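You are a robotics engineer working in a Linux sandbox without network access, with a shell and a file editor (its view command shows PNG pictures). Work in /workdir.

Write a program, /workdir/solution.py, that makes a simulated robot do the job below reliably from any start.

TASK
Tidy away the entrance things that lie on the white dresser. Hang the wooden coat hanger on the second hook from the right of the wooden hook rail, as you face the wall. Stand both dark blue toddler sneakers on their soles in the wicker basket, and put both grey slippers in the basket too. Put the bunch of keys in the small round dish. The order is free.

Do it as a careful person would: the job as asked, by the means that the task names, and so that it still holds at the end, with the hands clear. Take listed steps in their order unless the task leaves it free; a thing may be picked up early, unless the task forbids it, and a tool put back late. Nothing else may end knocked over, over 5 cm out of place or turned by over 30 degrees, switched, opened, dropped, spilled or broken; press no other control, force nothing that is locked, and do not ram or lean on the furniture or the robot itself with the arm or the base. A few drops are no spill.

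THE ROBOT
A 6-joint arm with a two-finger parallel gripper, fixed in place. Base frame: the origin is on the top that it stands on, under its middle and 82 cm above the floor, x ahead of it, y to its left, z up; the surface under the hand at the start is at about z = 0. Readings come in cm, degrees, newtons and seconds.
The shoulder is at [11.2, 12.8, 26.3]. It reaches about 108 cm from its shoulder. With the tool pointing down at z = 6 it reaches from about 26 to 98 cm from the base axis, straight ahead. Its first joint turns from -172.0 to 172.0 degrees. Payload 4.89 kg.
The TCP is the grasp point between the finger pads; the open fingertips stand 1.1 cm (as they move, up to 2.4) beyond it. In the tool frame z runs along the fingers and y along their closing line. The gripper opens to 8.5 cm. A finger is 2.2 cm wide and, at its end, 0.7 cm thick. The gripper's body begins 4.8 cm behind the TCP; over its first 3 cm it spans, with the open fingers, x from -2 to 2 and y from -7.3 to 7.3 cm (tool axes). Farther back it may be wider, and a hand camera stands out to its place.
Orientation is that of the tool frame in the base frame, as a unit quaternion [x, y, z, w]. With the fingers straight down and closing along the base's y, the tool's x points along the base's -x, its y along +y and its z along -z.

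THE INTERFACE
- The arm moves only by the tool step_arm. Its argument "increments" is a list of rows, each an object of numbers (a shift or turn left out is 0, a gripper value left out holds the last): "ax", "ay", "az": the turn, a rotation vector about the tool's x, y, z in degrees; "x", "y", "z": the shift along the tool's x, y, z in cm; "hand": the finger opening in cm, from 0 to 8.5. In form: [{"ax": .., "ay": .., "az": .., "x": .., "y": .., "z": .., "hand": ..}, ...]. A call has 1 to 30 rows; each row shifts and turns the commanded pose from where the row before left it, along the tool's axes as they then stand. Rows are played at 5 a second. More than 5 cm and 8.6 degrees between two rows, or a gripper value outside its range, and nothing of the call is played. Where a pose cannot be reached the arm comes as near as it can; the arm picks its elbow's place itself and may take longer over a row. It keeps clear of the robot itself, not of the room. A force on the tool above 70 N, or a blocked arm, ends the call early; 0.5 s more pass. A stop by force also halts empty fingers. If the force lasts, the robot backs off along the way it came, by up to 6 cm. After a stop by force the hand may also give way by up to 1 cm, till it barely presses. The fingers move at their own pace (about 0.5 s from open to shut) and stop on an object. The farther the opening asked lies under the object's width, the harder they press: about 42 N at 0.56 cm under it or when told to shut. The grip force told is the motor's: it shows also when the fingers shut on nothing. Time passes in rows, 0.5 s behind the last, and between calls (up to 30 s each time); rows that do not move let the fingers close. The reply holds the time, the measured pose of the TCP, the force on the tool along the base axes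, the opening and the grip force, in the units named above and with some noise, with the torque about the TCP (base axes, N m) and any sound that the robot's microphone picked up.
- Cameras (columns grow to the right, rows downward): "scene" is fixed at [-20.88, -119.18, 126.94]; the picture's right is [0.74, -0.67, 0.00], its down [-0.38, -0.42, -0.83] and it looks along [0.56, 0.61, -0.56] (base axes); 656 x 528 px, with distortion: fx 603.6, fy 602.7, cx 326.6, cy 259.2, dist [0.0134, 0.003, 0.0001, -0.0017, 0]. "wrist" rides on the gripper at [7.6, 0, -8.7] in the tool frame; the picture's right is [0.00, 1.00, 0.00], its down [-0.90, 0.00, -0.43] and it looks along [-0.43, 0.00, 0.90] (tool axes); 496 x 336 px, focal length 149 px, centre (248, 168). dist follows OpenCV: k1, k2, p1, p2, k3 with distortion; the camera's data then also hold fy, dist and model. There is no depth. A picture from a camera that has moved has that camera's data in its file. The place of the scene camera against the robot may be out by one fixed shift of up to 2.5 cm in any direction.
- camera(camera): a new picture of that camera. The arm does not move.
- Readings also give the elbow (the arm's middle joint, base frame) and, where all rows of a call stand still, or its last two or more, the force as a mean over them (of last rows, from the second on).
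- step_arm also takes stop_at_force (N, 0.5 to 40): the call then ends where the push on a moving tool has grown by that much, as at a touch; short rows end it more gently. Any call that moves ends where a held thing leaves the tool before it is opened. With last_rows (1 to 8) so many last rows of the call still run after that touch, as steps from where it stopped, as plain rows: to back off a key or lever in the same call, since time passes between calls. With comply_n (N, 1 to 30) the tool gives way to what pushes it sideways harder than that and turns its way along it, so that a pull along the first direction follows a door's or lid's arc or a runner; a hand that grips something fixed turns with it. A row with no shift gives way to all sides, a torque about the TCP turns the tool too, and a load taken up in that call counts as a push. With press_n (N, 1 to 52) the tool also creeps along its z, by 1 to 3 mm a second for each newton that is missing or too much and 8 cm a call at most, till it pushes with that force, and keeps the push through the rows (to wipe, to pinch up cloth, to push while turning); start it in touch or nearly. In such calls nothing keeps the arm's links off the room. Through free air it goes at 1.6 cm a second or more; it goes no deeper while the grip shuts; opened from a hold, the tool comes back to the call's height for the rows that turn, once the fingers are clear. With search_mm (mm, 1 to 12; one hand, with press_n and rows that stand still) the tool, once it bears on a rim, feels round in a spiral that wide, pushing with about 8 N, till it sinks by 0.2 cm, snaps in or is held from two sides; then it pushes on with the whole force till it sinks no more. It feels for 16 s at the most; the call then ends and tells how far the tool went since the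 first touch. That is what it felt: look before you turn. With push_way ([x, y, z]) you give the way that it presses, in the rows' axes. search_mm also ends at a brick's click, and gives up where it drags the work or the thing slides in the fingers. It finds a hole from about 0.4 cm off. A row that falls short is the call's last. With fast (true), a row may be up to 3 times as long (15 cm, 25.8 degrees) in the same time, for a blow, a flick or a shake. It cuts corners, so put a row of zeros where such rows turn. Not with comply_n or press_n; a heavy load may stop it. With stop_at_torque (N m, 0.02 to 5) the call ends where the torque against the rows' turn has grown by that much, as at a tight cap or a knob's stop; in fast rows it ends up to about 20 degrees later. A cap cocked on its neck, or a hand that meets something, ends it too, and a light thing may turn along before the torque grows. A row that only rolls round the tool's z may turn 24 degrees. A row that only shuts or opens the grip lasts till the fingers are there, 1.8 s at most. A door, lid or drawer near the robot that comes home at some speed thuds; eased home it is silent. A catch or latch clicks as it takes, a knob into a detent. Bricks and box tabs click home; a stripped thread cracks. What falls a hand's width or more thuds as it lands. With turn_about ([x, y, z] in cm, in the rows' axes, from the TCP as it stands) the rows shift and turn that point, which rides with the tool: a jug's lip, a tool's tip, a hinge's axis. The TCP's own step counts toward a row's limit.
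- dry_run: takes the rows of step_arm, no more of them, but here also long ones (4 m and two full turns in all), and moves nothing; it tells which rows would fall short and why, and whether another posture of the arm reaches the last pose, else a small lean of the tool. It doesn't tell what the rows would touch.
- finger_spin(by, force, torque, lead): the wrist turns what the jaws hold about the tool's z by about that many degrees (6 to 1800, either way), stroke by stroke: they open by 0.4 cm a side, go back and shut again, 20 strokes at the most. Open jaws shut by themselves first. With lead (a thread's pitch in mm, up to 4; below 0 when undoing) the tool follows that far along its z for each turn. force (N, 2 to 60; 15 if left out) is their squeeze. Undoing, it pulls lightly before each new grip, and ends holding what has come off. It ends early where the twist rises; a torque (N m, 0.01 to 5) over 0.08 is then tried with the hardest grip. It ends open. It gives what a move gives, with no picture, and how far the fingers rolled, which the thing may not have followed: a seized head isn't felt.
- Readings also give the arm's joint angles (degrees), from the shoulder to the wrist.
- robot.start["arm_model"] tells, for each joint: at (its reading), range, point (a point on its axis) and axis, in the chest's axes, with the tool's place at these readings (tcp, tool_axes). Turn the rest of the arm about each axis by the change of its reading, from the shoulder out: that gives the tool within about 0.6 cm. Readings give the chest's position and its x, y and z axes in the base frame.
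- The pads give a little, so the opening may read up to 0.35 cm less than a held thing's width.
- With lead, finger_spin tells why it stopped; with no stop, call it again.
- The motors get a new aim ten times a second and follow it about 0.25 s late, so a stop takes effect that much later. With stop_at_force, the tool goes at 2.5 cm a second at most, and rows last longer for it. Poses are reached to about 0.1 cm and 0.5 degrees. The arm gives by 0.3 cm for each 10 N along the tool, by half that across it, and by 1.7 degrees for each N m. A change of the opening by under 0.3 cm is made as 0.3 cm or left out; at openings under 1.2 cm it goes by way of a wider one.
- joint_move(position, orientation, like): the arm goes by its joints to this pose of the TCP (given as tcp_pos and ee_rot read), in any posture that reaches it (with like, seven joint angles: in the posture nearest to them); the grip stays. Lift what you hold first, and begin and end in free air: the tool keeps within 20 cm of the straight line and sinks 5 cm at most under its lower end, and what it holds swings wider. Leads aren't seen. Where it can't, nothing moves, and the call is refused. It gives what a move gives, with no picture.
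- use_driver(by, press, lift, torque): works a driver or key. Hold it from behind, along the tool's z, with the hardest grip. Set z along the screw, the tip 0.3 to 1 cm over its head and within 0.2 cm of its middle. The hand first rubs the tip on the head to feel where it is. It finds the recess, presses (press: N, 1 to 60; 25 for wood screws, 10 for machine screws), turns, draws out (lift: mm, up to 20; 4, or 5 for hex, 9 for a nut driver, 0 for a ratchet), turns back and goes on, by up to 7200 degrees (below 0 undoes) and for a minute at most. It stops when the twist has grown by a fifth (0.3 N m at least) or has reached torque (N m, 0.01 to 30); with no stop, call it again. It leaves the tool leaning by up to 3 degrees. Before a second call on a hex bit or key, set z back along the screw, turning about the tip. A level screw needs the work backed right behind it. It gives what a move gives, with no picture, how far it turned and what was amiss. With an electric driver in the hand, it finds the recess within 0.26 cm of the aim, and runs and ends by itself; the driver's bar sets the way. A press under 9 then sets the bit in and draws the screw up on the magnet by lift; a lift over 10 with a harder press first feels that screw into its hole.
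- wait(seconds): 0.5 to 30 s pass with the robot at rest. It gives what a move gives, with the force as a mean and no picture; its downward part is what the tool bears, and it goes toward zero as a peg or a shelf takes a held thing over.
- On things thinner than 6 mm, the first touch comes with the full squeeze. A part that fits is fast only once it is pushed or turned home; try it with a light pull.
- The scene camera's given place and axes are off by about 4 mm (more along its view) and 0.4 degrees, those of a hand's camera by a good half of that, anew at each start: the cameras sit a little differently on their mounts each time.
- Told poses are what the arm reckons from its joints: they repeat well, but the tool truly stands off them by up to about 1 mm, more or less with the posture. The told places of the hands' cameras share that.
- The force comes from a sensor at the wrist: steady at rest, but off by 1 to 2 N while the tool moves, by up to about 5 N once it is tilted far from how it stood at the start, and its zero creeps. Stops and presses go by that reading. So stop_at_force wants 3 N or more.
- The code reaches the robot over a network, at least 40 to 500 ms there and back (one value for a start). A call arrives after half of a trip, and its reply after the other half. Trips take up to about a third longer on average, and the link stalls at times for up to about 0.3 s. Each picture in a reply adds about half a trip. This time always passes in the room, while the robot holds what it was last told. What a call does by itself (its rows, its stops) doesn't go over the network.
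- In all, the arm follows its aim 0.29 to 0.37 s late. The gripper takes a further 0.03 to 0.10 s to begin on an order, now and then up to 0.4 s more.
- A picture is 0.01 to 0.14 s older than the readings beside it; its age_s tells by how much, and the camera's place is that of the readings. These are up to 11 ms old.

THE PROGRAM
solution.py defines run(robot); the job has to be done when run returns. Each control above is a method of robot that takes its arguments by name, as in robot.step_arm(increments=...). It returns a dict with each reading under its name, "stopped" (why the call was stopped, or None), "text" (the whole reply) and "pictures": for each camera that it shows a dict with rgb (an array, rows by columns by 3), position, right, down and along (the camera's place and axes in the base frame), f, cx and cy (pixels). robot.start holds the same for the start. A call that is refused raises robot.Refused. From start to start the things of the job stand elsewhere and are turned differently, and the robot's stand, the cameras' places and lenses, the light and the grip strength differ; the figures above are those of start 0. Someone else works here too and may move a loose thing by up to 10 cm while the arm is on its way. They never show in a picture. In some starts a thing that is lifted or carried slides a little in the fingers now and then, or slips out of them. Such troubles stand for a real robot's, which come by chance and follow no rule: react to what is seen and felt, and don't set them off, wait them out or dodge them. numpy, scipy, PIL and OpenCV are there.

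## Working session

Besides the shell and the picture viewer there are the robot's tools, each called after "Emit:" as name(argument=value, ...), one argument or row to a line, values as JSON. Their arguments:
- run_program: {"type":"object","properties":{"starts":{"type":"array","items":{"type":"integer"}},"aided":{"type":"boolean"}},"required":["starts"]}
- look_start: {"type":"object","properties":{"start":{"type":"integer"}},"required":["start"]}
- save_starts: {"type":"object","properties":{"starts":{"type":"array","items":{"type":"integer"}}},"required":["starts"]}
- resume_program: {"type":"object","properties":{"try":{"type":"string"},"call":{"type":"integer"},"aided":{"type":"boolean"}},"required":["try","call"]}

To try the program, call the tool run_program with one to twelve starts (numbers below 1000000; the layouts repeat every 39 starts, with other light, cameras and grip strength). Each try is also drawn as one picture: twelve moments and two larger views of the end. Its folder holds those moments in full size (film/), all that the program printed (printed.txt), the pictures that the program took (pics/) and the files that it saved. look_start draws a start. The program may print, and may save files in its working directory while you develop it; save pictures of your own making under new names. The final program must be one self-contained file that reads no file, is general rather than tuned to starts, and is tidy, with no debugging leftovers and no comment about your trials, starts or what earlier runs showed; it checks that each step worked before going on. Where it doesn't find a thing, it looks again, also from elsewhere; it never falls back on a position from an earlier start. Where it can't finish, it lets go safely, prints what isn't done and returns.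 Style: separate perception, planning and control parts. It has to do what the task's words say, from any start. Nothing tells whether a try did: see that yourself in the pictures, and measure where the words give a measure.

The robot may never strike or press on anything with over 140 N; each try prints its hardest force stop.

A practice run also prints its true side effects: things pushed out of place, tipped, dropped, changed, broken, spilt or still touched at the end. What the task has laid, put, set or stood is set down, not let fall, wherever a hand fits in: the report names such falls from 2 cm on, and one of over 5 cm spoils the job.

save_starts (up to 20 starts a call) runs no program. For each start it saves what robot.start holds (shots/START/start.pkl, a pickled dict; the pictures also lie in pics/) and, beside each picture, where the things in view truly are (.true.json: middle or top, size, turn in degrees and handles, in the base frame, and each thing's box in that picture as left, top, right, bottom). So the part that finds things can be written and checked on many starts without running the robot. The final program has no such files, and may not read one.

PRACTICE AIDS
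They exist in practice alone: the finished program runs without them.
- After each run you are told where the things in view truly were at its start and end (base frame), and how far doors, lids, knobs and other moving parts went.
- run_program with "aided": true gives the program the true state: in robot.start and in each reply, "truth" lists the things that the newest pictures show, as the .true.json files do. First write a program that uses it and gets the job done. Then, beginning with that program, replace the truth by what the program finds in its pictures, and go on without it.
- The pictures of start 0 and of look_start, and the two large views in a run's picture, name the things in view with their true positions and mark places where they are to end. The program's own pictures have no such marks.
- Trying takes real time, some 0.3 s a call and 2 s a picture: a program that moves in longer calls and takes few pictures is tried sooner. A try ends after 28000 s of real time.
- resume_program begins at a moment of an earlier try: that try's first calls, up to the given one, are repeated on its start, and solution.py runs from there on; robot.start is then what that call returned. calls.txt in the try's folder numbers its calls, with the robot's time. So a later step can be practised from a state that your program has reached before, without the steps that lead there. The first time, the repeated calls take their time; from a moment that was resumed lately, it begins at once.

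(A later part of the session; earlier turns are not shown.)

```bash
cd /workdir/dev; ls; wc -l src/*; cat build.sh; cat src/00_head.py src/10_*.py
```

```text
build.sh
cal.py
common.py
e1.py
e2.py
e3.py
e4.py
e5.py
e6.py
e7.py
ed1.py
ed2.py
ed3.py
ed4.py
ed5.py
fallen.pkl
fallen2.pkl
falls.py
fposes.pkl
held.pkl
held2.pkl
held3.pkl
hooks.py
hsum.py
lib0.py
mkfallen.py
sel.sh
sheet.py
shim.py
sol.py
src
src_v1
src_v2
src_v3
src_v4
src_v5
sub.py
summ.py
t1.py
t10.py
t11.py
t12.py
t13.py
t2.py
t20.py
t21.py
t22.py
t23.py
t24.py
t25.py
t26.py
t27.py
t3.py
t30.py
t31.py
t32.py
t33.py
t34.py
t35.py
t36.py
t37.py
t38.py
t39.py
t4.py
t40.py
t41.py
t42.py
t43.py
t44.py
t45.py
t5.py
t50.py
t51.py
t52.py
t53.py
t54.py
t55.py
t56.py
t6.py
t7.py
t8.py
thread.py
tune.py
x_drop.py
x_dry.py
x_fall.py
x_grip.py
x_hfall.py
x_resume.py
x_stick.py
x_tip.py
    18 src/00_head.py
   211 src/10_geometry.py
   207 src/20_things.py
   514 src/30_perception.py
   171 src/35_scene.py
   557 src/40_planning.py
   117 src/50_control.py
   544 src/60_job.py
  2339 total
#!/bin/sh
cd /workdir/dev
if [ "$1" = final ]; then cat src/*.py > ../solution.py
elif [ "$1" = debug ]; then cat src/*.py shim.py hooks.py > ../solution.py
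else cat src/*.py $1 shim.py hooks.py > ../solution.py; fi
cat src/*.py > sol.py
python3 -c "import ast;ast.parse(open('/workdir/solution.py').read())"
"""Tidy the entrance things on the dresser.

The hanger goes on the second hook from the right, the sneakers and slippers
into the basket, the keys into the dish.  The file has these parts: geometry,
the shapes of the things, perception, planning, control, and the job itself.
Lengths are in cm, angles in degrees, places in the robot's base frame.
"""
import itertools
from contextlib import contextmanager, suppress
from dataclasses import dataclass, field, replace
from functools import partial

import cv2
import numpy as np
from scipy import ndimage
from scipy.spatial.distance import cdist
from scipy.spatial.transform import Rotation


# =============================================================================
# Geometry
# =============================================================================

UP = np.array([0.0, 0.0, 1.0])


def sin(angle):
    return np.sin(np.radians(angle))


def cos(angle):
    return np.cos(np.radians(angle))


def rot_x(angle):
    c, s = cos(angle), sin(angle)
    return np.array([[1, 0, 0], [0, c, -s], [0, s, c]])


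def rot_y(angle):
    c, s = cos(angle), sin(angle)
    return np.array([[c, 0, s], [0, 1, 0], [-s, 0, c]])


def rot_z(angle):
    c, s = cos(angle), sin(angle)
    return np.array([[c, -s, 0], [s, c, 0], [0, 0, 1]])


def heading(angle):
    return np.array([cos(angle), sin(angle), 0.0])


def bearing(vector):
    return float(np.degrees(np.arctan2(vector[1], vector[0])))


def wrap(angle):
    return (angle + 180.0) % 360.0 - 180.0


def unit(vector):
    vector = np.asarray(vector, float)
    return vector / (np.linalg.norm(vector, axis=-1, keepdims=True) + 1e-12)


def apart(a, b):
    """The level distance between two points."""
    return float(np.hypot(a[0] - b[0], a[1] - b[1]))


class Pose:
    """A frame: its origin p and its axes, the columns of R."""

    def __init__(self, p=(0, 0, 0), R=None):
        self.p = np.array(p, float)
        self.R = np.eye(3) if R is None else np.array(R, float)

    @staticmethod
    def flat(x, y, yaw, z=0.0):
        return Pose((x, y, z), rot_z(yaw))

    @property
    def yaw(self):
        return bearing(self.R[:, 0])

    @property
    def tilt(self):
        """How far its z leans from the vertical."""
        return float(np.degrees(np.arccos(np.clip(self.R[2, 2], -1, 1))))

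    def __matmul__(self, other):
        return Pose(self.p + self.R @ other.p, self.R @ other.R)

    def inverse(self):
        return Pose(-self.R.T @ self.p, self.R.T)

    def world(self, points):
        return np.asarray(points, float) @ self.R.T + self.p

    def local(self, points):
        return (np.asarray(points, float) - self.p) @ self.R

    def moved(self, shift):
        return Pose(self.p + shift, self.R)

    def back(self, distance):
        """The frame drawn back along its own z."""
        return self.moved(-distance * self.R[:, 2])

    def turn_to(self, other):
        """The rotation vector, in this frame's axes, that leads to the other's."""
        return Rotation.from_matrix(self.R.T @ other.R).as_rotvec(degrees=True)

    def gap(self, other):
        """Distance and angle to another frame."""
        return (float(np.linalg.norm(other.p - self.p)),
                float(np.linalg.norm(self.turn_to(other))))

    def toward(self, other, share):
        turn = Rotation.from_rotvec(share * self.turn_to(other), degrees=True)
        return Pose(self.p + share * (other.p - self.p), self.R @ turn.as_matrix())

    def line_to(self, other, count=5):
        return [self.toward(other, share) for share in np.linspace(0, 1, count)]


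@dataclass
class Box:
    """A box that spans low..high in a frame."""
    frame: Pose
    low: tuple
    high: tuple

    def distance(self, points):
        local = self.frame.local(points)
        out = np.maximum(np.subtract(self.low, local), local - self.high)
        return np.linalg.norm(np.maximum(out, 0), axis=-1) + np.minimum(out.max(-1), 0)

    def floor(self, cell):
        """A table of points over its bottom face."""
        xs, ys = (np.arange(self.low[axis], self.high[axis], cell) for axis in (0, 1))
        return self.frame.world(np.stack(np.meshgrid(xs, ys, self.low[2]), -1)[:, :, 0])


# ---- The arm and the hand ---------------------------------------------------

SHOULDER = np.array([6.0, 0.0, 26.3])     # on the first joint's axis
UPPER_ARM, FOREARM, SIDE_OFFSET, WRIST_LINK, TOOL_LENGTH = 42.5, 39.2, 13.4, 10.0, 24.2
JOINT_RANGE = np.array([[-168, 168], [-45, 108], [11, 160],
                        [-62, 270], [9, 166], [-173.5, 173.5]], float)
TOOL_DOWN = np.diag([-1.0, 1.0, -1.0])
LENS = np.array([7.6, 0.0, -8.7])         # the wrist camera in the tool frame
FULL_OPENING = 8.5
FINGER_HALF_WIDTH = 1.1


def link_frames(q):
    """Frames of upper arm, forearm, wrist and tool at the joint angles q."""
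    swing = rot_z(q[0])
    upper = Pose(SHOULDER, swing @ rot_y(q[1]))
    fore = upper @ Pose((0, 0, UPPER_ARM), rot_y(q[2]))
    wrist = fore @ Pose((0, SIDE_OFFSET, FOREARM), rot_y(-q[3]))
    tool = wrist @ Pose((WRIST_LINK, 0, 0), rot_x(90 - q[4]) @ TOOL_DOWN @ rot_z(q[5]))
    return upper, fore, wrist, tool.back(-TOOL_LENGTH)


def tool_at(q):
    return link_frames(q)[3]


def joints_for(tool, slack=0.0):
    """The joint angles for a tool pose, elbow up, or None where there are none."""
    centre = tool.back(TOOL_LENGTH).p - SHOULDER
    radius = np.hypot(centre[0], centre[1])
    if radius < SIDE_OFFSET + 2:
        return None
    q1 = wrap(bearing(centre) - np.degrees(np.arcsin(SIDE_OFFSET / radius)))
    swing = rot_z(q1)
    along = swing.T @ tool.R[:, 2]
    q5 = np.degrees(np.arccos(np.clip(along[1], -1, 1)))
    pitch = bearing((-along[2], -along[0]))
    x, _, z = swing.T @ centre - WRIST_LINK * rot_y(pitch)[:, 0]
    bend = (x * x + z * z - UPPER_ARM ** 2 - FOREARM ** 2) / (2 * UPPER_ARM * FOREARM)
    if abs(bend) > 1:
        return None
    q3 = np.degrees(np.arccos(bend))
    q2 = bearing((z, x)) - bearing((UPPER_ARM + FOREARM * bend, FOREARM * sin(q3)))
    q4 = (q2 + q3 - pitch + 76) % 360 - 76
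    roll = (swing @ rot_y(pitch) @ rot_x(90 - q5) @ TOOL_DOWN).T @ tool.R
    q = np.array([q1, q2, q3, q4, q5, bearing(roll[:, 0])])
    inside = (q >= JOINT_RANGE[:, 0] - slack) & (q <= JOINT_RANGE[:, 1] + slack)
    return q if inside.all() else None


def joints_along(poses, slack=0.0):
    """The joint angles for poses that follow each other, or None if the arm cannot follow."""
    path = []
    for pose in poses:
        q = joints_for(pose, slack)
        if q is None or (path and np.abs(q - path[-1]).max() > 60):
            return None
        path.append(q)
    return path


def spare_reach(q):
    """How much farther the arm could stretch."""
    return (UPPER_ARM + FOREARM) * (1 - cos(q[2] / 2))


def wrist_gap(q):
    """The room that is left as the wrist folds; it depends on how the hand is rolled."""
    return 0.8 * (146 + 22 * sin(q[5] - 55) ** 2 - q[4])


def fingertip(opening):
    """How far the fingertips stand beyond the TCP; they swing forward as they shut."""
    return np.sqrt(5.715 ** 2 - (opening / 2 - 0.65) ** 2) - 3.34


def tool_axes(yaw, pitch=0.0, lean=0.0):
    """Axes of a tool that points down with its camera toward yaw.

    Pitch swings the fingers toward the camera's side, which lifts the camera;
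    lean swings them to the left of it.
    """
    return rot_z(yaw) @ rot_x(lean) @ rot_y(-pitch) @ np.diag([1.0, -1.0, -1.0])
```

```bash
cd /workdir/dev; cat src/60_job.py
```

```text
# =============================================================================
# The job: look, plan, act and check, step by step
# =============================================================================

ROUNDS, TRIES = 4, 3                         # rounds over all things, tries for each in a round
BUMPS = 4                                    # in all


class Unsafe(Exception):
    """It would not be safe to go on."""


@dataclass
class Load:
    """What the hand holds: its pose in the tool frame, and the grasp that would put it back."""
    thing: Thing
    hold: Pose
    grasp: Grasp
    free_opening: float

    def __post_init__(self):
        self.first_hold = self.hold

    @property
    def kind(self):
        return self.thing.sighting.kind

    @property
    def balls(self):
        return placed(self.kind.balls, self.hold)


class Tidier:
    """Does the job with an arm, in a scene."""

    def __init__(self, robot):
        self.arm, self.scene = Arm(robot), Scene()
        self.load = None
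        self.way_out = []                    # the poses that lead the hand back into free air

    # ---- Moving ---------------------------------------------------------------

    @property
    def obstacles(self):
        return travel_obstacles(self.scene, self.load and self.load.thing)

    def check_load(self):
        if self.load and not self.arm.holds():
            thing, self.load = self.load.thing, None
            thing.expect_at(Pose((*self.arm.pose.p[:2], 0), thing.pose.R))
            thing.handled = True
            raise Trouble(f"the {thing.name} slipped out of the fingers")

    def move(self, goal, **how):
        """Go to a pose in a straight line.  True on arrival."""
        arrived = self.arm.straight(goal, **how)
        self.check_load()
        return arrived

    def withdraw(self):
        """Take the way out, also past a stop as the fingers come off something."""
        while self.way_out:
            with suppress(OutOfReach):
                if not self.move(self.way_out[0]):
                    self.move(self.way_out[0])
            del self.way_out[0]

    def travel(self, goal, opening=None):
        """Go to a pose by a route through free air."""
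        arm = self.arm
        self.withdraw()
        for _ in range(3):
            target = joints_for(goal, slack=3)
            route = None if target is None else plan_route(
                arm.joints, target, self.obstacles, max(arm.opening, opening or 0),
                self.load and self.load.balls)
            if route is None:
                raise OutOfReach("no clear route")
            arrived = arm.along(route, goal, opening=opening)
            self.check_load()
            if arrived:
                return
        raise OutOfReach("the arm did not arrive")

    # ---- Looking --------------------------------------------------------------

    def view(self, picture=None, past_load=False):
        arm = self.arm
        balls = robot_balls(arm.joints, arm.pose, arm.opening)
        if past_load and self.load:
            balls = np.vstack([balls, placed(self.load.balls, arm.pose)])
        return View(picture or arm.picture(), balls)

    def look(self, target, toward, distance, wide=False):
        """A view of a target from about that distance, and direction in the wall's frame."""
        axes = self.scene.wall.R
        for further in (0, 6, 14):
            pose = plan_look(np.asarray(target, float), axes @ toward, distance + further,
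                             self.obstacles, self.arm.joints, axes[:, 0] if wide else None)
            with suppress(OutOfReach):
                if pose is not None:
                    self.travel(pose, None if self.load else FULL_OPENING)
                    break
        return self.view(past_load=True)

    def look_into_basket(self):
        views = [self.look(self.scene.basket.pose.p, -UP, 44 if self.load else 35, wide=True)]
        self.scene.follow_basket(views)
        return views

    def find_basket(self):
        """Look about from the start pose, which is high above everything."""
        home, views = self.arm.joints, [self.view(self.arm.robot.start["pictures"]["wrist"])]
        for swing in (0, 50, -50, 100, -100):
            for roll in (-70, 70):
                with suppress(OutOfReach):
                    self.travel(tool_at(np.clip(home + (swing, 0, 0, 0, 0, roll), *JOINT_RANGE.T)))
                    views.append(self.view())
            for basket in search(BASKET, views, around(SHOULDER, 110)):
                if basket.convincing():
                    if basket.pose.local(SHOULDER)[1] > 0:
                        basket.pose = basket.pose @ Pose(R=rot_z(180))
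                    self.scene.basket.sighting = basket
                    return
        raise Trouble("the basket was not found")

    def find_wall(self):
        """Find the rail on the wall behind the basket, and measure the hook from close by."""
        scene = self.scene
        scene.wall = scene.basket.pose @ RAIL_FROM_BASKET
        for along in (0, -25, 25):
            views = [self.look(scene.wall.world((along, -2, 65)), (0, 1, -0.25), 38, wide=True)]
            rail = find_rail(views, scene.wall @ Pose((along, 0, 0)))
            if rail.convincing():
                break
        else:
            raise Trouble("the hook rail was not found")
        scene.wall = rail.pose
        self.measure_hook(views, (-0.5 * np.sign(scene.hook.local(SHOULDER)[0]),))

    def measure_hook(self, views, slants):
        scene = self.scene
        views = views + [self.look(scene.hook.world((0, -4, 65)), (slant, 1, -0.1), 26, wide=True)
                         for slant in slants]
        scene.wall = measure_wall(views, scene.wall)

    def survey(self, shift=0.0):
        """Look all over the dresser."""
        spots = (-10, -58), (18, -60), (46, -58), (46, -28), (18, -28), (-10, -30)
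        targets = self.scene.wall.world([(x + shift, y, 0) for x, y in spots])
        self.scene.take_stock([self.look(target, -UP, 42, wide=True) for target in targets])

    def find(self, thing):
        """Look for a thing: where it was, also from the sides, and then everywhere."""
        if thing.sighting:
            views = []
            for toward in (-UP, (0.4, 0.2, -1), (-0.4, 0.2, -1)):
                views.append(self.look((*thing.pose.p[:2], 0), toward, 32))
                if self.scene.follow(thing, views, reach=26):
                    return
            if not thing.handled:
                self.scene.mirages.append(thing.sighting)
        thing.sighting = None
        for shift in (-8, 8):
            self.survey(shift)
            if thing.sighting:
                return
        raise Trouble(f"no sign of the {thing.name}")

    def see_load(self, view):
        """Measure how the load sits in the fingers."""
        load, tool = self.load, self.arm.pose
        if load.kind is HANGER:
            seen = see_held_hanger(view, tool, load.hold, load.first_hold)
        else:
            seen = see_held_shoe(load.kind.squashed(load.hold.R[1], self.arm.opening),
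                                 view, tool, load.hold)
        if seen.convincing(0.8):
            load.hold = tool.inverse() @ seen.pose

    # ---- Picking up and letting go ----------------------------------------------

    def reach_for(self, thing, plan):
        """Bring the fingers close to a thing, following it if it is moved.  Gives the grasp."""
        def stayed():
            return np.less(planned_at.gap(thing.pose), (1.0, 8)).all()

        hidden = False                       # seen in its place, though not from over the grasp
        for _ in range(5):
            planned_at, grasp = thing.pose, plan(thing.sighting, near_obstacles(self.scene, thing))
            if grasp is None:
                raise Trouble(f"no way to take the {thing.name}")
            self.travel(grasp.hover, max(grasp.opening, 6.0))    # shut fingers block the view
            found = self.scene.follow(thing, [self.view()])
            if (found or hidden) and stayed():
                self.way_out = [grasp.hover]
                near = grasp.carried(thing.pose @ planned_at.inverse()).near
                self.move(near, opening=grasp.opening)
                if self.scene.confirm(thing, self.view()):
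                    self.way_out = [self.arm.aim, grasp.hover]
                    return grasp.carried(thing.pose @ planned_at.inverse())
                self.withdraw()
                found = self.scene.follow(thing, [self.view()])
            if not found:
                self.find(thing)
                hidden = stayed()
        raise Trouble(f"the {thing.name} did not stay in place")

    def pick(self, thing, plan):
        """Take a thing between the fingers and lift it."""
        grasp = self.reach_for(thing, plan)
        self.move(grasp.tool, step=1.0, touch=5)
        if self.arm.pose.gap(grasp.tool)[0] > 0.7 or not self.scene.confirm(thing, self.view()):
            raise Trouble(f"the fingers did not get round the {thing.name}")
        self.arm.fingers(0.0)
        self.lift(thing, grasp, max(self.arm.opening + 1.1, 5.4), CARRYING_HEIGHT)
        for _ in range(3):                   # it may hang lower than it was taken
            self.see_load(self.view())
            rise = plan_rise(self.arm.aim, self.load.balls)
            if rise is None:
                return
            self.move(rise)

    def lift(self, thing, grasp, free_opening, height):
        tool = self.arm.pose
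        if not self.arm.holds():
            self.arm.fingers(grasp.opening)
            raise Trouble(f"the fingers missed the {thing.name}")
        hold = tool.inverse() @ thing.pose
        if thing in self.scene.shoes and thing.pose.tilt < 20:
            hold.p[1] -= hold.world(3 * UP)[1]                   # the fingers have centred it
        self.load = Load(thing, hold, grasp, min(free_opening, FULL_OPENING))
        rise = tool.moved((height - thing.sighting.floor) * UP)
        obstacles = near_obstacles(self.scene, thing)
        if obstacles.clearance_along(rise.line_to(tool), self.arm.opening) > -0.3:
            self.way_out = [rise]
        else:
            self.way_out = [tool.moved(UP), grasp.near.moved(UP), grasp.hover]
        self.withdraw()
        thing.expect_at(self.arm.pose @ hold)

    def set_down(self, drop, below, firmly):
        """Lower the load till it touches, let go and draw the hand back.

        If it touches early, it is pushed on firmly, which levels it if it hangs askew.
        """
        def short():
            return self.arm.pose.p[2] - drop.tool.p[2]

        self.way_out = [drop.hover]
        self.move(drop.tool.moved(-below * UP), step=0.6, touch=6)
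        if 1.0 < short() < 6:
            self.move(drop.tool, step=0.5, touch=firmly)
        if short() > 4.2:
            raise Trouble(f"something is in the way of the {self.load.thing.name}")
        load = self.load
        self.let_go()
        if load.kind.soft_width:
            self.shake_off(load)
        self.withdraw()

    def shake_off(self, load, rise=4.5):
        """A soft thing may cling to a pad; a new grip that opens slowly frees it."""
        low = self.arm.aim
        if len(self.way_out) > 1:                                # the hand leaves sideways
            return
        for _ in range(3):
            self.move(low.moved(rise * UP))
            if not came_along(load.thing.sighting, self.view(), rise):
                return
            self.move(low.moved(-0.5 * UP), step=0.6, touch=6)
            for opening in (1.0, 3.2, 3.6, 4.0, 4.4, load.free_opening):
                self.arm.fingers(opening)

    def let_go(self):
        load, self.load = self.load, None
        load.thing.expect_at(self.arm.pose @ load.hold)
        load.thing.handled = True
        self.arm.release(load.free_opening)
        if abs(self.arm.pose.R[2, 1]) > sin(40):                 # a finger is under the thing
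            self.way_out.insert(0, self.arm.pose.back(6))

    def put_back(self):
        """Lay the load down where it was taken, or on the place chosen for that."""
        grasp = self.load.grasp
        if apart(self.arm.aim.p, grasp.tool.p) > 6:
            self.travel(plan_rise(grasp.hover, self.load.balls) or grasp.hover)
        self.way_out = [grasp.near, grasp.hover]
        if self.move(grasp.near, touch=7):
            self.move(grasp.tool.moved(-0.3 * UP), step=0.6, touch=6)
        self.let_go()

    def put_down(self):
        """Lay the load down right under the hand."""
        self.way_out = [self.arm.aim]
        self.move(Pose((*self.arm.aim.p[:2], 2), self.arm.aim.R), touch=7)
        self.let_go()

    # ---- The shoes ----------------------------------------------------------------

    def stow_shoe(self, shoe):
        scene = self.scene
        self.pick(shoe, plan_shoe_grasp)

        def plan():
            return plan_shoe_in_basket(self.load, self.arm.pose, scene.basket.pose,
                                       near_obstacles(scene, shoe))

        drop = plan()
        for turn in range(4):
            if drop is None:
                break
            self.travel(drop.hover)
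            picture = self.arm.picture()
            self.see_load(self.view(picture))
            if turn == 0 and not scene.confirm_basket(self.view(picture, past_load=True)):
                self.look_into_basket()
            drop = plan()
            if drop and np.less(drop.hover.gap(self.arm.pose), (2.5, 15)).all():
                self.move(drop.hover)
                self.set_down(drop, below=1.8, firmly=10)
                return
        self.stand_aside()

    def stand_aside(self):
        """Stand the held shoe on a free part of the dresser, to take it anew."""
        thing = self.load.thing
        drop = plan_shoe_aside(self.load, self.arm.pose, self.scene.wall,
                               near_obstacles(self.scene, thing))
        if drop is None:
            raise Trouble(f"no place for the {thing.name}")
        self.travel(drop.hover)
        self.set_down(drop, below=1.8, firmly=10)

    def check_shoe(self, shoe):
        scene, views = self.scene, self.look_into_basket()
        if not (shoe.sighting and scene.in_basket(shoe.sighting)
                and scene.follow(shoe, views, reach=8) and scene.is_stowed(shoe)):
            for other in scene.shoes:        # they may have been pushed about
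                if other is not shoe and other.sighting and scene.in_basket(other.sighting):
                    scene.follow(other, views, reach=8)
            self.find(shoe)
        return scene.is_stowed(shoe)

    # ---- The hanger -----------------------------------------------------------------

    def hang_hanger(self, hanger):
        if hanger.handled:                   # a try has failed, so make sure of the hook
            self.measure_hook([], (-0.6, 0, 0.6))
        hook, at_wall = self.scene.hook, Obstacles(wall_boxes(self.scene.wall, with_fittings=False))
        self.pick(hanger, partial(plan_hanger_grasp, hook=hook, at_wall=at_wall))
        load, taken = self.load, self.load.grasp
        load.free_opening = HANGER_OPENING
        load.grasp = plan_hanger_aside(load.first_hold, self.scene.wall,
                                       near_obstacles(self.scene, hanger)) or taken
        if taken.makeshift:
            return self.put_back()
        if load.first_hold.gap(load.hold)[1] > 25 and not hanger.handled:
            raise Trouble("the hanger has sagged in the fingers")
        if not any(self.thread_hanger(hook, at_wall) for _ in range(TRIES)):
            raise Trouble("the hanger's loop did not come to rest on the hook")
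        self.way_out = [self.arm.pose.back(4), self.arm.pose.back(12)]
        self.let_go()
        self.withdraw()

    def thread_hanger(self, hook, at_wall):
        """Lead the hanger's loop over the hook and lower it.  True if the hook bears it."""
        def plan():
            found = plan_threading(hook, self.load.hold, at_wall)
            if found is None:
                raise Trouble("the hanger sits too crookedly in the fingers")
            return found

        path = plan()
        for stage in (0, 1, 1, 1):           # till two looks agree on how it sits in the fingers
            self.travel(path[stage])
            self.see_load(self.view())
            path = plan()
            if np.less(path[1].gap(self.arm.pose), (2.5, 10)).all():
                break
        path = path[1:]
        for index, pose in enumerate([*path, path[-1].moved(-1.8 * UP)]):
            how = {"step": 1.0} if index < 2 else {"step": 0.4, "touch": 4}
            if not self.move(pose, **how):
                return self.arm.pose.gap(path[-1])[0] < 1.9
            self.way_out.insert(0, pose)
        return False

    def check_hanger(self, hanger):
        hook = self.scene.hook
        for slant in (0, 0.5, -0.5) if hanger.handled else ():
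            view = self.look(hook.world((0, -4, 58)), (slant, 1, -0.15), 30, wide=True)
            hanging = find_hanging([view], hook)
            if hanging:
                hanger.sighting = hanging
                return True
        if not (hanger.handled and hanger.sighting and self.find_fallen_hanger(hanger)):
            self.find(hanger)
        return False

    def find_fallen_hanger(self, hanger):
        """It may stand or lean on something, so look from high up and from several sides."""
        scene = self.scene
        x, y, _ = scene.wall.local(hanger.pose.p)
        place = Pose(scene.wall.world((x, min(y, -16), 0)))
        hanger.expect_at(place)
        scene.keep_out = [Box(place, (-28, -28, 0), (28, 28, 33))]
        away = np.sign(x - scene.wall.local(SHOULDER)[0])
        views = [self.look(place.world(10 * UP), (away * across, ahead, -1), 40, wide=True)
                 for across, ahead in ((0, 0.1), (1.1, 0.1), (0.9, 1.1), (-0.3, 0.9))]
        scene.keep_out = []
        scene.follow_basket(views)
        if not scene.follow(hanger, views, reach=36):
            hanger.sighting = None
        return hanger.sighting is not None

    # ---- The keys -------------------------------------------------------------------

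    def put_keys_in_dish(self, keys):
        dish = self.scene.dish
        self.find(dish)
        self.pick_keys(keys)
        self.carry_keys(stop_short=9)
        self.scene.follow(dish, [self.view(past_load=True)])
        self.set_down(self.carry_keys(), below=0, firmly=4)

    def carry_keys(self, stop_short=0.0):
        """Carry the keys toward the dish.  Gives their drop."""
        scene, load = self.scene, self.load
        obstacles = near_obstacles(scene, scene.keys, scene.dish)
        drop = plan_keys_drop(scene.dish.pose, load, self.arm.joints, obstacles)
        if drop is None:
            raise Trouble("no way to the dish")
        path = plan_keys_carry(load, self.arm.aim, drop, obstacles)
        if path is None:
            self.way_out = [Pose((*self.arm.aim.p[:2], drop.hover.p[2]), self.arm.aim.R)]
            self.travel(drop.hover)
        else:
            ahead = [pose for pose in path[1:] if apart(pose.p, drop.tool.p) >= stop_short]
            self.arm.through([path[0], *ahead])
            self.check_load()
        return drop

    def pick_keys(self, keys):
        """Draw the keys into reach if need be, pinch them and lift them."""
        for _ in range(5):
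            grasp = self.reach_for(keys, partial(plan_keys_grasp, wall=self.scene.wall))
            self.move(grasp.tool.moved(1.5 * UP), step=1.0, touch=5)
            if not self.scene.confirm(keys, self.view()):
                self.find(keys)
            elif grasp.slide is not None:
                self.slide_keys(keys, grasp)
            else:
                self.arm.pinch_flat(grasp.tool)
                self.lift(keys, grasp, self.arm.opening + 0.9, DISH_HEIGHT)
                return
        raise Trouble("the keys could not be brought into reach")

    def slide_keys(self, keys, grasp):
        self.move(grasp.tool.moved(-0.8 * UP), step=0.5, touch=4)
        pressed = self.arm.pose.moved(-0.25 * UP)
        self.move(pressed)
        self.move(pressed.moved(grasp.slide), step=1.0)
        self.way_out = [self.arm.pose.moved(2 * UP), grasp.hover.moved(grasp.slide)]
        self.withdraw()
        keys.expect_at(keys.pose.moved(grasp.slide))
        if not self.scene.follow(keys, [self.view()], reach=np.linalg.norm(grasp.slide) + 6):
            self.find(keys)

    def check_keys(self, keys):
        scene = self.scene
        if keys.handled and scene.dish.sighting:
            for toward in (-UP, (-0.4, 0.2, -1)):
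                views = [self.look(scene.dish.pose.p, toward, 20)]
                scene.follow(scene.dish, views)
                if scene.keys_are_in_dish(views):
                    return True
        self.find(keys)
        return False

    # ---- The whole ------------------------------------------------------------------

    @contextmanager
    def recovering(self):
        """After trouble, go on with the hand empty and in free air."""
        try:
            yield
        except Trouble as trouble:
            print(f"Trouble: {trouble}.")
            self.recover()

    def recover(self):
        for unload in (self.put_back, self.put_back, self.put_down):
            with suppress(Trouble):
                self.check_load()
                if self.load:
                    unload()
        with suppress(Trouble):
            self.withdraw()
        if self.load or self.arm.bumps >= BUMPS:
            raise Unsafe
        self.arm.rest(1.0)

    def work_on(self, thing, step, check):
        """Do a step and check it, a few times if need be, as long as the thing is found."""
        for _ in range(TRIES):
            if thing.sighting:
                with self.recovering():
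                    step(thing)
            if self.inspect(thing, check) or thing.sighting is None:
                return

    def inspect(self, thing, check):
        thing.done = False
        with self.recovering():
            thing.done = check(thing)
        return thing.done

    def tidy(self):
        scene = self.scene
        chores = [*[(shoe, self.stow_shoe, self.check_shoe) for shoe in scene.shoes],
                  (scene.hanger, self.hang_hanger, self.check_hanger),
                  (scene.keys, self.put_keys_in_dish, self.check_keys)]
        self.find_basket()
        self.find_wall()
        self.survey()
        for _ in range(ROUNDS):
            scene.mirages.clear()
            for thing, step, check in chores:
                if not thing.done:
                    self.work_on(thing, step, check)
            if all(self.inspect(thing, check) for thing, _, check in reversed(chores)):
                return


def run(robot):
    tidier = Tidier(robot)
    with suppress(Unsafe), tidier.recovering():
        tidier.tidy()
    scene = tidier.scene
    left = [thing.name for thing in scene.loose if not thing.done and thing is not scene.dish]
    print("Not done: " + ", ".join(left) + "." if left else "Everything is tidied away.")
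```

```bash
cd /workdir/dev; cat src/35_scene.py; cat src/50_control.py
```

```text
# ---- What is known of the room ----------------------------------------------

@dataclass(eq=False)
class Thing:
    """One of the things of the job."""
    kinds: tuple
    sighting: Sighting = None
    done: bool = False
    handled: bool = False                    # it has been let go, and may lie in any way

    @property
    def name(self):
        return self.kinds[0].name

    @property
    def pose(self):
        return self.sighting.pose

    def expect_at(self, pose):
        self.sighting = replace(self.sighting, pose=pose)


class Scene:
    """Where everything is, kept up to date from views."""

    def __init__(self):
        self.wall = None
        self.basket, self.dish = Thing((BASKET,)), Thing((DISH,))
        self.hanger, self.keys = Thing((HANGER,)), Thing((KEYS, KEYS_OVERTURNED))
        self.sneakers = [Thing((SNEAKER,)) for _ in range(2)]
        self.slippers = [Thing((SLIPPER,)) for _ in range(2)]
        self.shoes = self.slippers + self.sneakers
        self.loose = [self.hanger, *self.sneakers, *self.slippers, self.dish, self.keys]
        self.clutter = np.zeros((0, 4))
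        self.keep_out = []                   # boxes in which a fallen thing may stand
        self.mirages = []                    # sightings that a closer look has refuted
        self.first_views, self.first_sightings = [], []

    @property
    def hook(self):
        return self.wall @ Pose((HOOK_PLACES[-2], 0, 0))

    @property
    def dresser(self):
        return Box(self.wall, (-45, -80, 0), (80, -2, 0))

    @property
    def basket_floor(self):
        floor = self.basket.pose.moved(BASKET_FLOOR * UP)
        return Box(floor, (*-BASKET_INSIDE, 0), (*BASKET_INSIDE, 0))

    def sightings(self, *without):
        return [thing.sighting for thing in self.loose if thing.sighting and thing not in without]

    def in_basket(self, sighting):
        middle = self.basket.pose.local(sighting.middle)
        return bool((np.abs(middle[:2]) < BASKET_INSIDE).all() and middle[2] < BASKET_HEIGHT - 2)

    def is_stowed(self, shoe):
        """Sneakers have to stand on their soles, and slippers must leave them room for that."""
        if not self.in_basket(shoe.sighting):
            return False
        if shoe in self.sneakers:
            return shoe.pose.tilt < 20
        aside = np.abs(self.basket.pose.local(shoe.sighting.balls[:, :3])[:, 0]).min() > 6.5
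        return aside or all(sneaker.done for sneaker in self.sneakers)

    def take_stock(self, views):
        """From views of the whole dresser, place all that is not known yet."""
        self.follow_basket(views)
        for thing in self.loose:
            if thing.sighting is None:
                thing.sighting = self.best_sighting(thing, views, self.dresser)
        known = [self.basket.sighting, *self.sightings()]
        self.clutter = find_clutter(views, self.dresser, [sighting.balls for sighting in known])
        if not self.first_views:
            self.first_views, self.first_sightings = views, known

    def is_background(self, sighting):
        """Whether the first views show the same there, though nothing of the job lay there."""
        if any(sighting.overlaps(first) for first in self.first_sightings):
            return False
        return judge(sighting.kind, self.first_views, sighting.pose).score > 0.6 * sighting.score

    def cuts_basket(self, sighting):
        """Whether the thing would have to pass through the basket's side to lie there."""
        low = placed(sighting.balls, self.basket.pose.inverse())
        low = low[low[:, 2] < BASKET_HEIGHT - 3]
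        beyond = (np.abs(low[:, :2]) - BASKET_INSIDE).max(1) - low[:, 2] * sin(BASKET_FLARE)
        return (beyond - low[:, 3] < -1.0).any() and (beyond + low[:, 3] > 2.5).any()

    def is_credible(self, thing, sighting):
        if self.cuts_basket(sighting):
            return False
        if not thing.handled:                # a first sighting is always checked from closer by
            return sighting.convincing(1.0 if thing.sighting else 0.85)
        if self.in_basket(sighting):         # nothing in there could be mistaken for it
            return sighting.convincing(0.7)
        return sighting.convincing(0.9) and not self.is_background(sighting)

    def best_sighting(self, thing, views, area, guess=None):
        """The best credible sighting of a thing in an area, or None."""
        found = []
        if guess and thing is self.hanger and guess.middle[2] > 1.5:
            found.append(refine(HANGER, views, guess.pose, ANY_WAY / 2, caution=0.02))
        elif guess:
            found.append(refine(guess.kind, views, guess.pose, level_freedom(guess.pose, 0.6, 3)))
        if thing.handled and thing is self.hanger and len(views) > 2:
            found += [replace(s, score=s.score - 0.05) for s in search_fallen_hanger(views, area)
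                      if s.middle[2] > 1.5 and s.floor > -1.5]       # lying flat is more likely
        if thing.handled:
            for kind in thing.kinds:
                found += [s for s in search(kind, views, area, kind.rests) if not self.in_basket(s)]
                if area.distance(self.basket.pose.p) < BASKET_OUTSIDE[0]:
                    inside = search(kind, views, self.basket_floor, kind.rests)
                    found += filter(self.in_basket, inside)
        else:
            found += search(thing.kinds[0], views, area, count=6 if guess else 12)
        others = self.sightings(thing) + ([] if guess else self.mirages)
        taken = [s for s in others if s.kind in thing.kinds or not thing.handled and not guess]
        return next(iter(distinct([s for s in found if self.is_credible(thing, s)], taken)), None)

    def follow(self, thing, views, reach=16):
        """Find a thing near where it was.  True if it is there."""
        found = self.best_sighting(thing, views, around(thing.pose.p, reach), thing.sighting)
        if found and thing.handled and thing in self.shoes:
            freedom = settling_freedom(found.pose)
            settled = refine(found.kind, views, found.pose, freedom, caution=0.02)
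            found = settled if settled.score > found.score + 0.06 else found
        thing.sighting = found or thing.sighting
        return found is not None

    def confirm(self, thing, view):
        """Whether a close view shows a thing in its place, which it also corrects."""
        before = thing.sighting
        now = refine(before.kind, [view], before.pose, level_freedom(before.pose, 0.4, 3))
        shift, turn = before.pose.gap(now.pose)
        there = now.score > 0.7 * now.kind.convincing and shift < 1.2 and turn < 10
        if there:
            thing.sighting = now
        return there

    def confirm_basket(self, view):
        """Whether a view from just above the basket shows it in its place."""
        pose = self.basket.pose
        return refine(BASKET, [view], pose, level_freedom(pose, 0.4, 1), caution=0.03).score > 0.42

    def follow_basket(self, views):
        """Keep up with the basket, and with what is in it, if it has been moved."""
        before = self.basket.pose
        found = [refine(BASKET, views, before, level_freedom(before, 0.7, 1.5))]
        if not found[0].convincing():
            found += search(BASKET, views, around(before.p, 14), count=4)
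        now = max(found, key=lambda sighting: sighting.score * (sighting.seen > 0.6))
        if not now.convincing(0.9) or now.seen < 0.6:
            return
        if abs(wrap(now.pose.yaw - before.yaw)) > 90:
            now.pose = now.pose @ Pose(R=rot_z(180))
        if apart(now.pose.p, before.p) > 2:
            for shoe in self.shoes:
                if shoe.done:
                    shoe.expect_at(now.pose @ before.inverse() @ shoe.pose)
        self.basket.sighting = now

    def keys_are_in_dish(self, views):
        dish = self.dish.pose.p
        return any(s.convincing() and apart(s.pose.p, dish) < DISH_FLOOR_RADIUS
                   for kind in self.keys.kinds
                   for s in search(kind, views, around(dish, 4, DISH_FLOOR + 0.2), count=4))

# =============================================================================
# Control: moving the arm and the fingers
# =============================================================================

class Trouble(Exception):
    """A step could not be done as planned."""


class OutOfReach(Trouble):
    """The arm could not get to a pose."""


class Arm:
    """The robot's controls in terms of tool poses."""

    MAX_ROWS = 30
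    WARY_FORCE = 20                          # after a bump, it feels its way with this force

    def __init__(self, robot):
        self.robot = robot
        self._read(robot.start)
        self.aim = self.pose                 # the commanded pose
        self.bumps = 0

    def _read(self, reply):
        self.pose = Pose(reply["tcp_pos"], Rotation.from_quat(reply["ee_rot"]).as_matrix())
        self.joints = np.delete(np.array(reply["joint angles"], float), 2)
        self.opening = float(reply["gripper_width"])
        self.squeeze = float(reply["gripper_force"])
        self.force = np.array(reply["contact_force"], float)
        self.stopped = reply["stopped"] or ""

    def _play(self, poses, opening=None, touch=None):
        """One call through the poses.  True if it ran to its end."""
        rows = []
        for before, after in zip([self.aim, *poses], poses):
            steps = [*before.local(after.p), *before.turn_to(after)]
            rows.append(dict(zip(("x", "y", "z", "ax", "ay", "az"), map(float, steps))))
            if opening is not None:
                rows[-1]["hand"] = float(np.clip(opening, 0, FULL_OPENING))
        options = {"stop_at_force": touch or self.WARY_FORCE} if touch or self.bumps else {}
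        try:
            self._read(self.robot.step_arm(increments=rows, **options))
        except self.robot.Refused as refusal:
            raise Trouble(f"a move was refused ({refusal})") from None
        distance, angle = self.pose.gap(poses[-1])
        arrived = not self.stopped and distance < 1.0 and angle < 3.0
        self.aim = poses[-1] if arrived else self.pose
        if "blocked" in self.stopped or ("limit" if touch else "force") in self.stopped:
            self.bumps += 1
            raise Trouble("the arm bumped into something")
        return arrived

    def _follow(self, path, step, opening=None, touch=None):
        """Follow closely spaced poses, starting and ending gently."""
        gaps = np.array([a.gap(b) for a, b in zip(path, path[1:])])
        marks = np.r_[0, np.cumsum((gaps / (step, min(8.0, 2.5 * step))).max(1) + 1e-9)]
        calls = int(np.ceil(marks[-1] / (self.MAX_ROWS - 3)))
        length = marks[-1] / calls
        count = int(np.ceil(length + 2)) if length > 1 else 1
        pace = np.minimum(1, np.minimum(np.arange(1, count + 1), np.arange(count, 0, -1)) / 3)
        for call in range(calls):
            at = np.interp(length * (call + np.cumsum(pace) / pace.sum()), marks, range(len(path)))
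            index = np.minimum(at.astype(int), len(path) - 2)
            poses = [path[i].toward(path[i + 1], a - i) for i, a in zip(index, at)]
            if not self._play(poses, opening, touch):
                return False
        return True

    def straight(self, goal, step=2.0, touch=None, opening=None):
        """Move in a straight line; with touch, stop at that force.  True on arrival."""
        if joints_along(self.aim.line_to(goal, 9), slack=3) is None:
            raise OutOfReach("a straight move leads out of reach")
        return self._follow([self.aim, goal], step, opening, touch)

    def through(self, poses, step=2.0):
        """Move through closely spaced poses.  True on arrival."""
        return self._follow([self.aim, *poses], step)

    def along(self, route, goal, step=4.0, opening=None):
        """Move through a route of joint angles to the goal.  True on arrival."""
        path = [self.aim]
        for a, b in zip(route, route[1:]):
            path += map(tool_at, np.linspace(a, b, 2 + int(np.abs(b - a).max() / 2))[1:])
        path[-1] = goal
        return self._follow(path, step, opening)

    def fingers(self, opening):
        return self._play([self.aim] * 2, opening)

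    def release(self, opening):
        """Open the fingers; if one is underneath, it stays where it is."""
        across = self.aim.R[:, 1] * np.sign(self.aim.R[2, 1])
        if across[2] > sin(40):
            self._play([self.aim.moved(across * (opening - self.opening) / 2)] * 2, opening)
        if not self.fingers(opening):
            self.fingers(opening)

    def pinch_flat(self, tool):
        """Shut on something thin, with the fingertips gliding over the dresser."""
        self.straight(tool.moved(-UP), step=0.5, touch=4)
        tips, opening = self.pose.back(-fingertip(self.opening)).moved(0.02 * UP), self.opening
        while opening > 4.5 and self.squeeze < 6:
            opening -= 0.45
            self._play([tips.back(fingertip(opening))] * 2, opening)
        self.fingers(self.opening - 0.6)

    def holds(self):
        return self.opening > 0.35 and self.squeeze > 4

    def rest(self, seconds):
        self._read(self.robot.wait(seconds=seconds))

    def picture(self):
        return self.robot.camera(camera="wrist")["pictures"]["wrist"]
```

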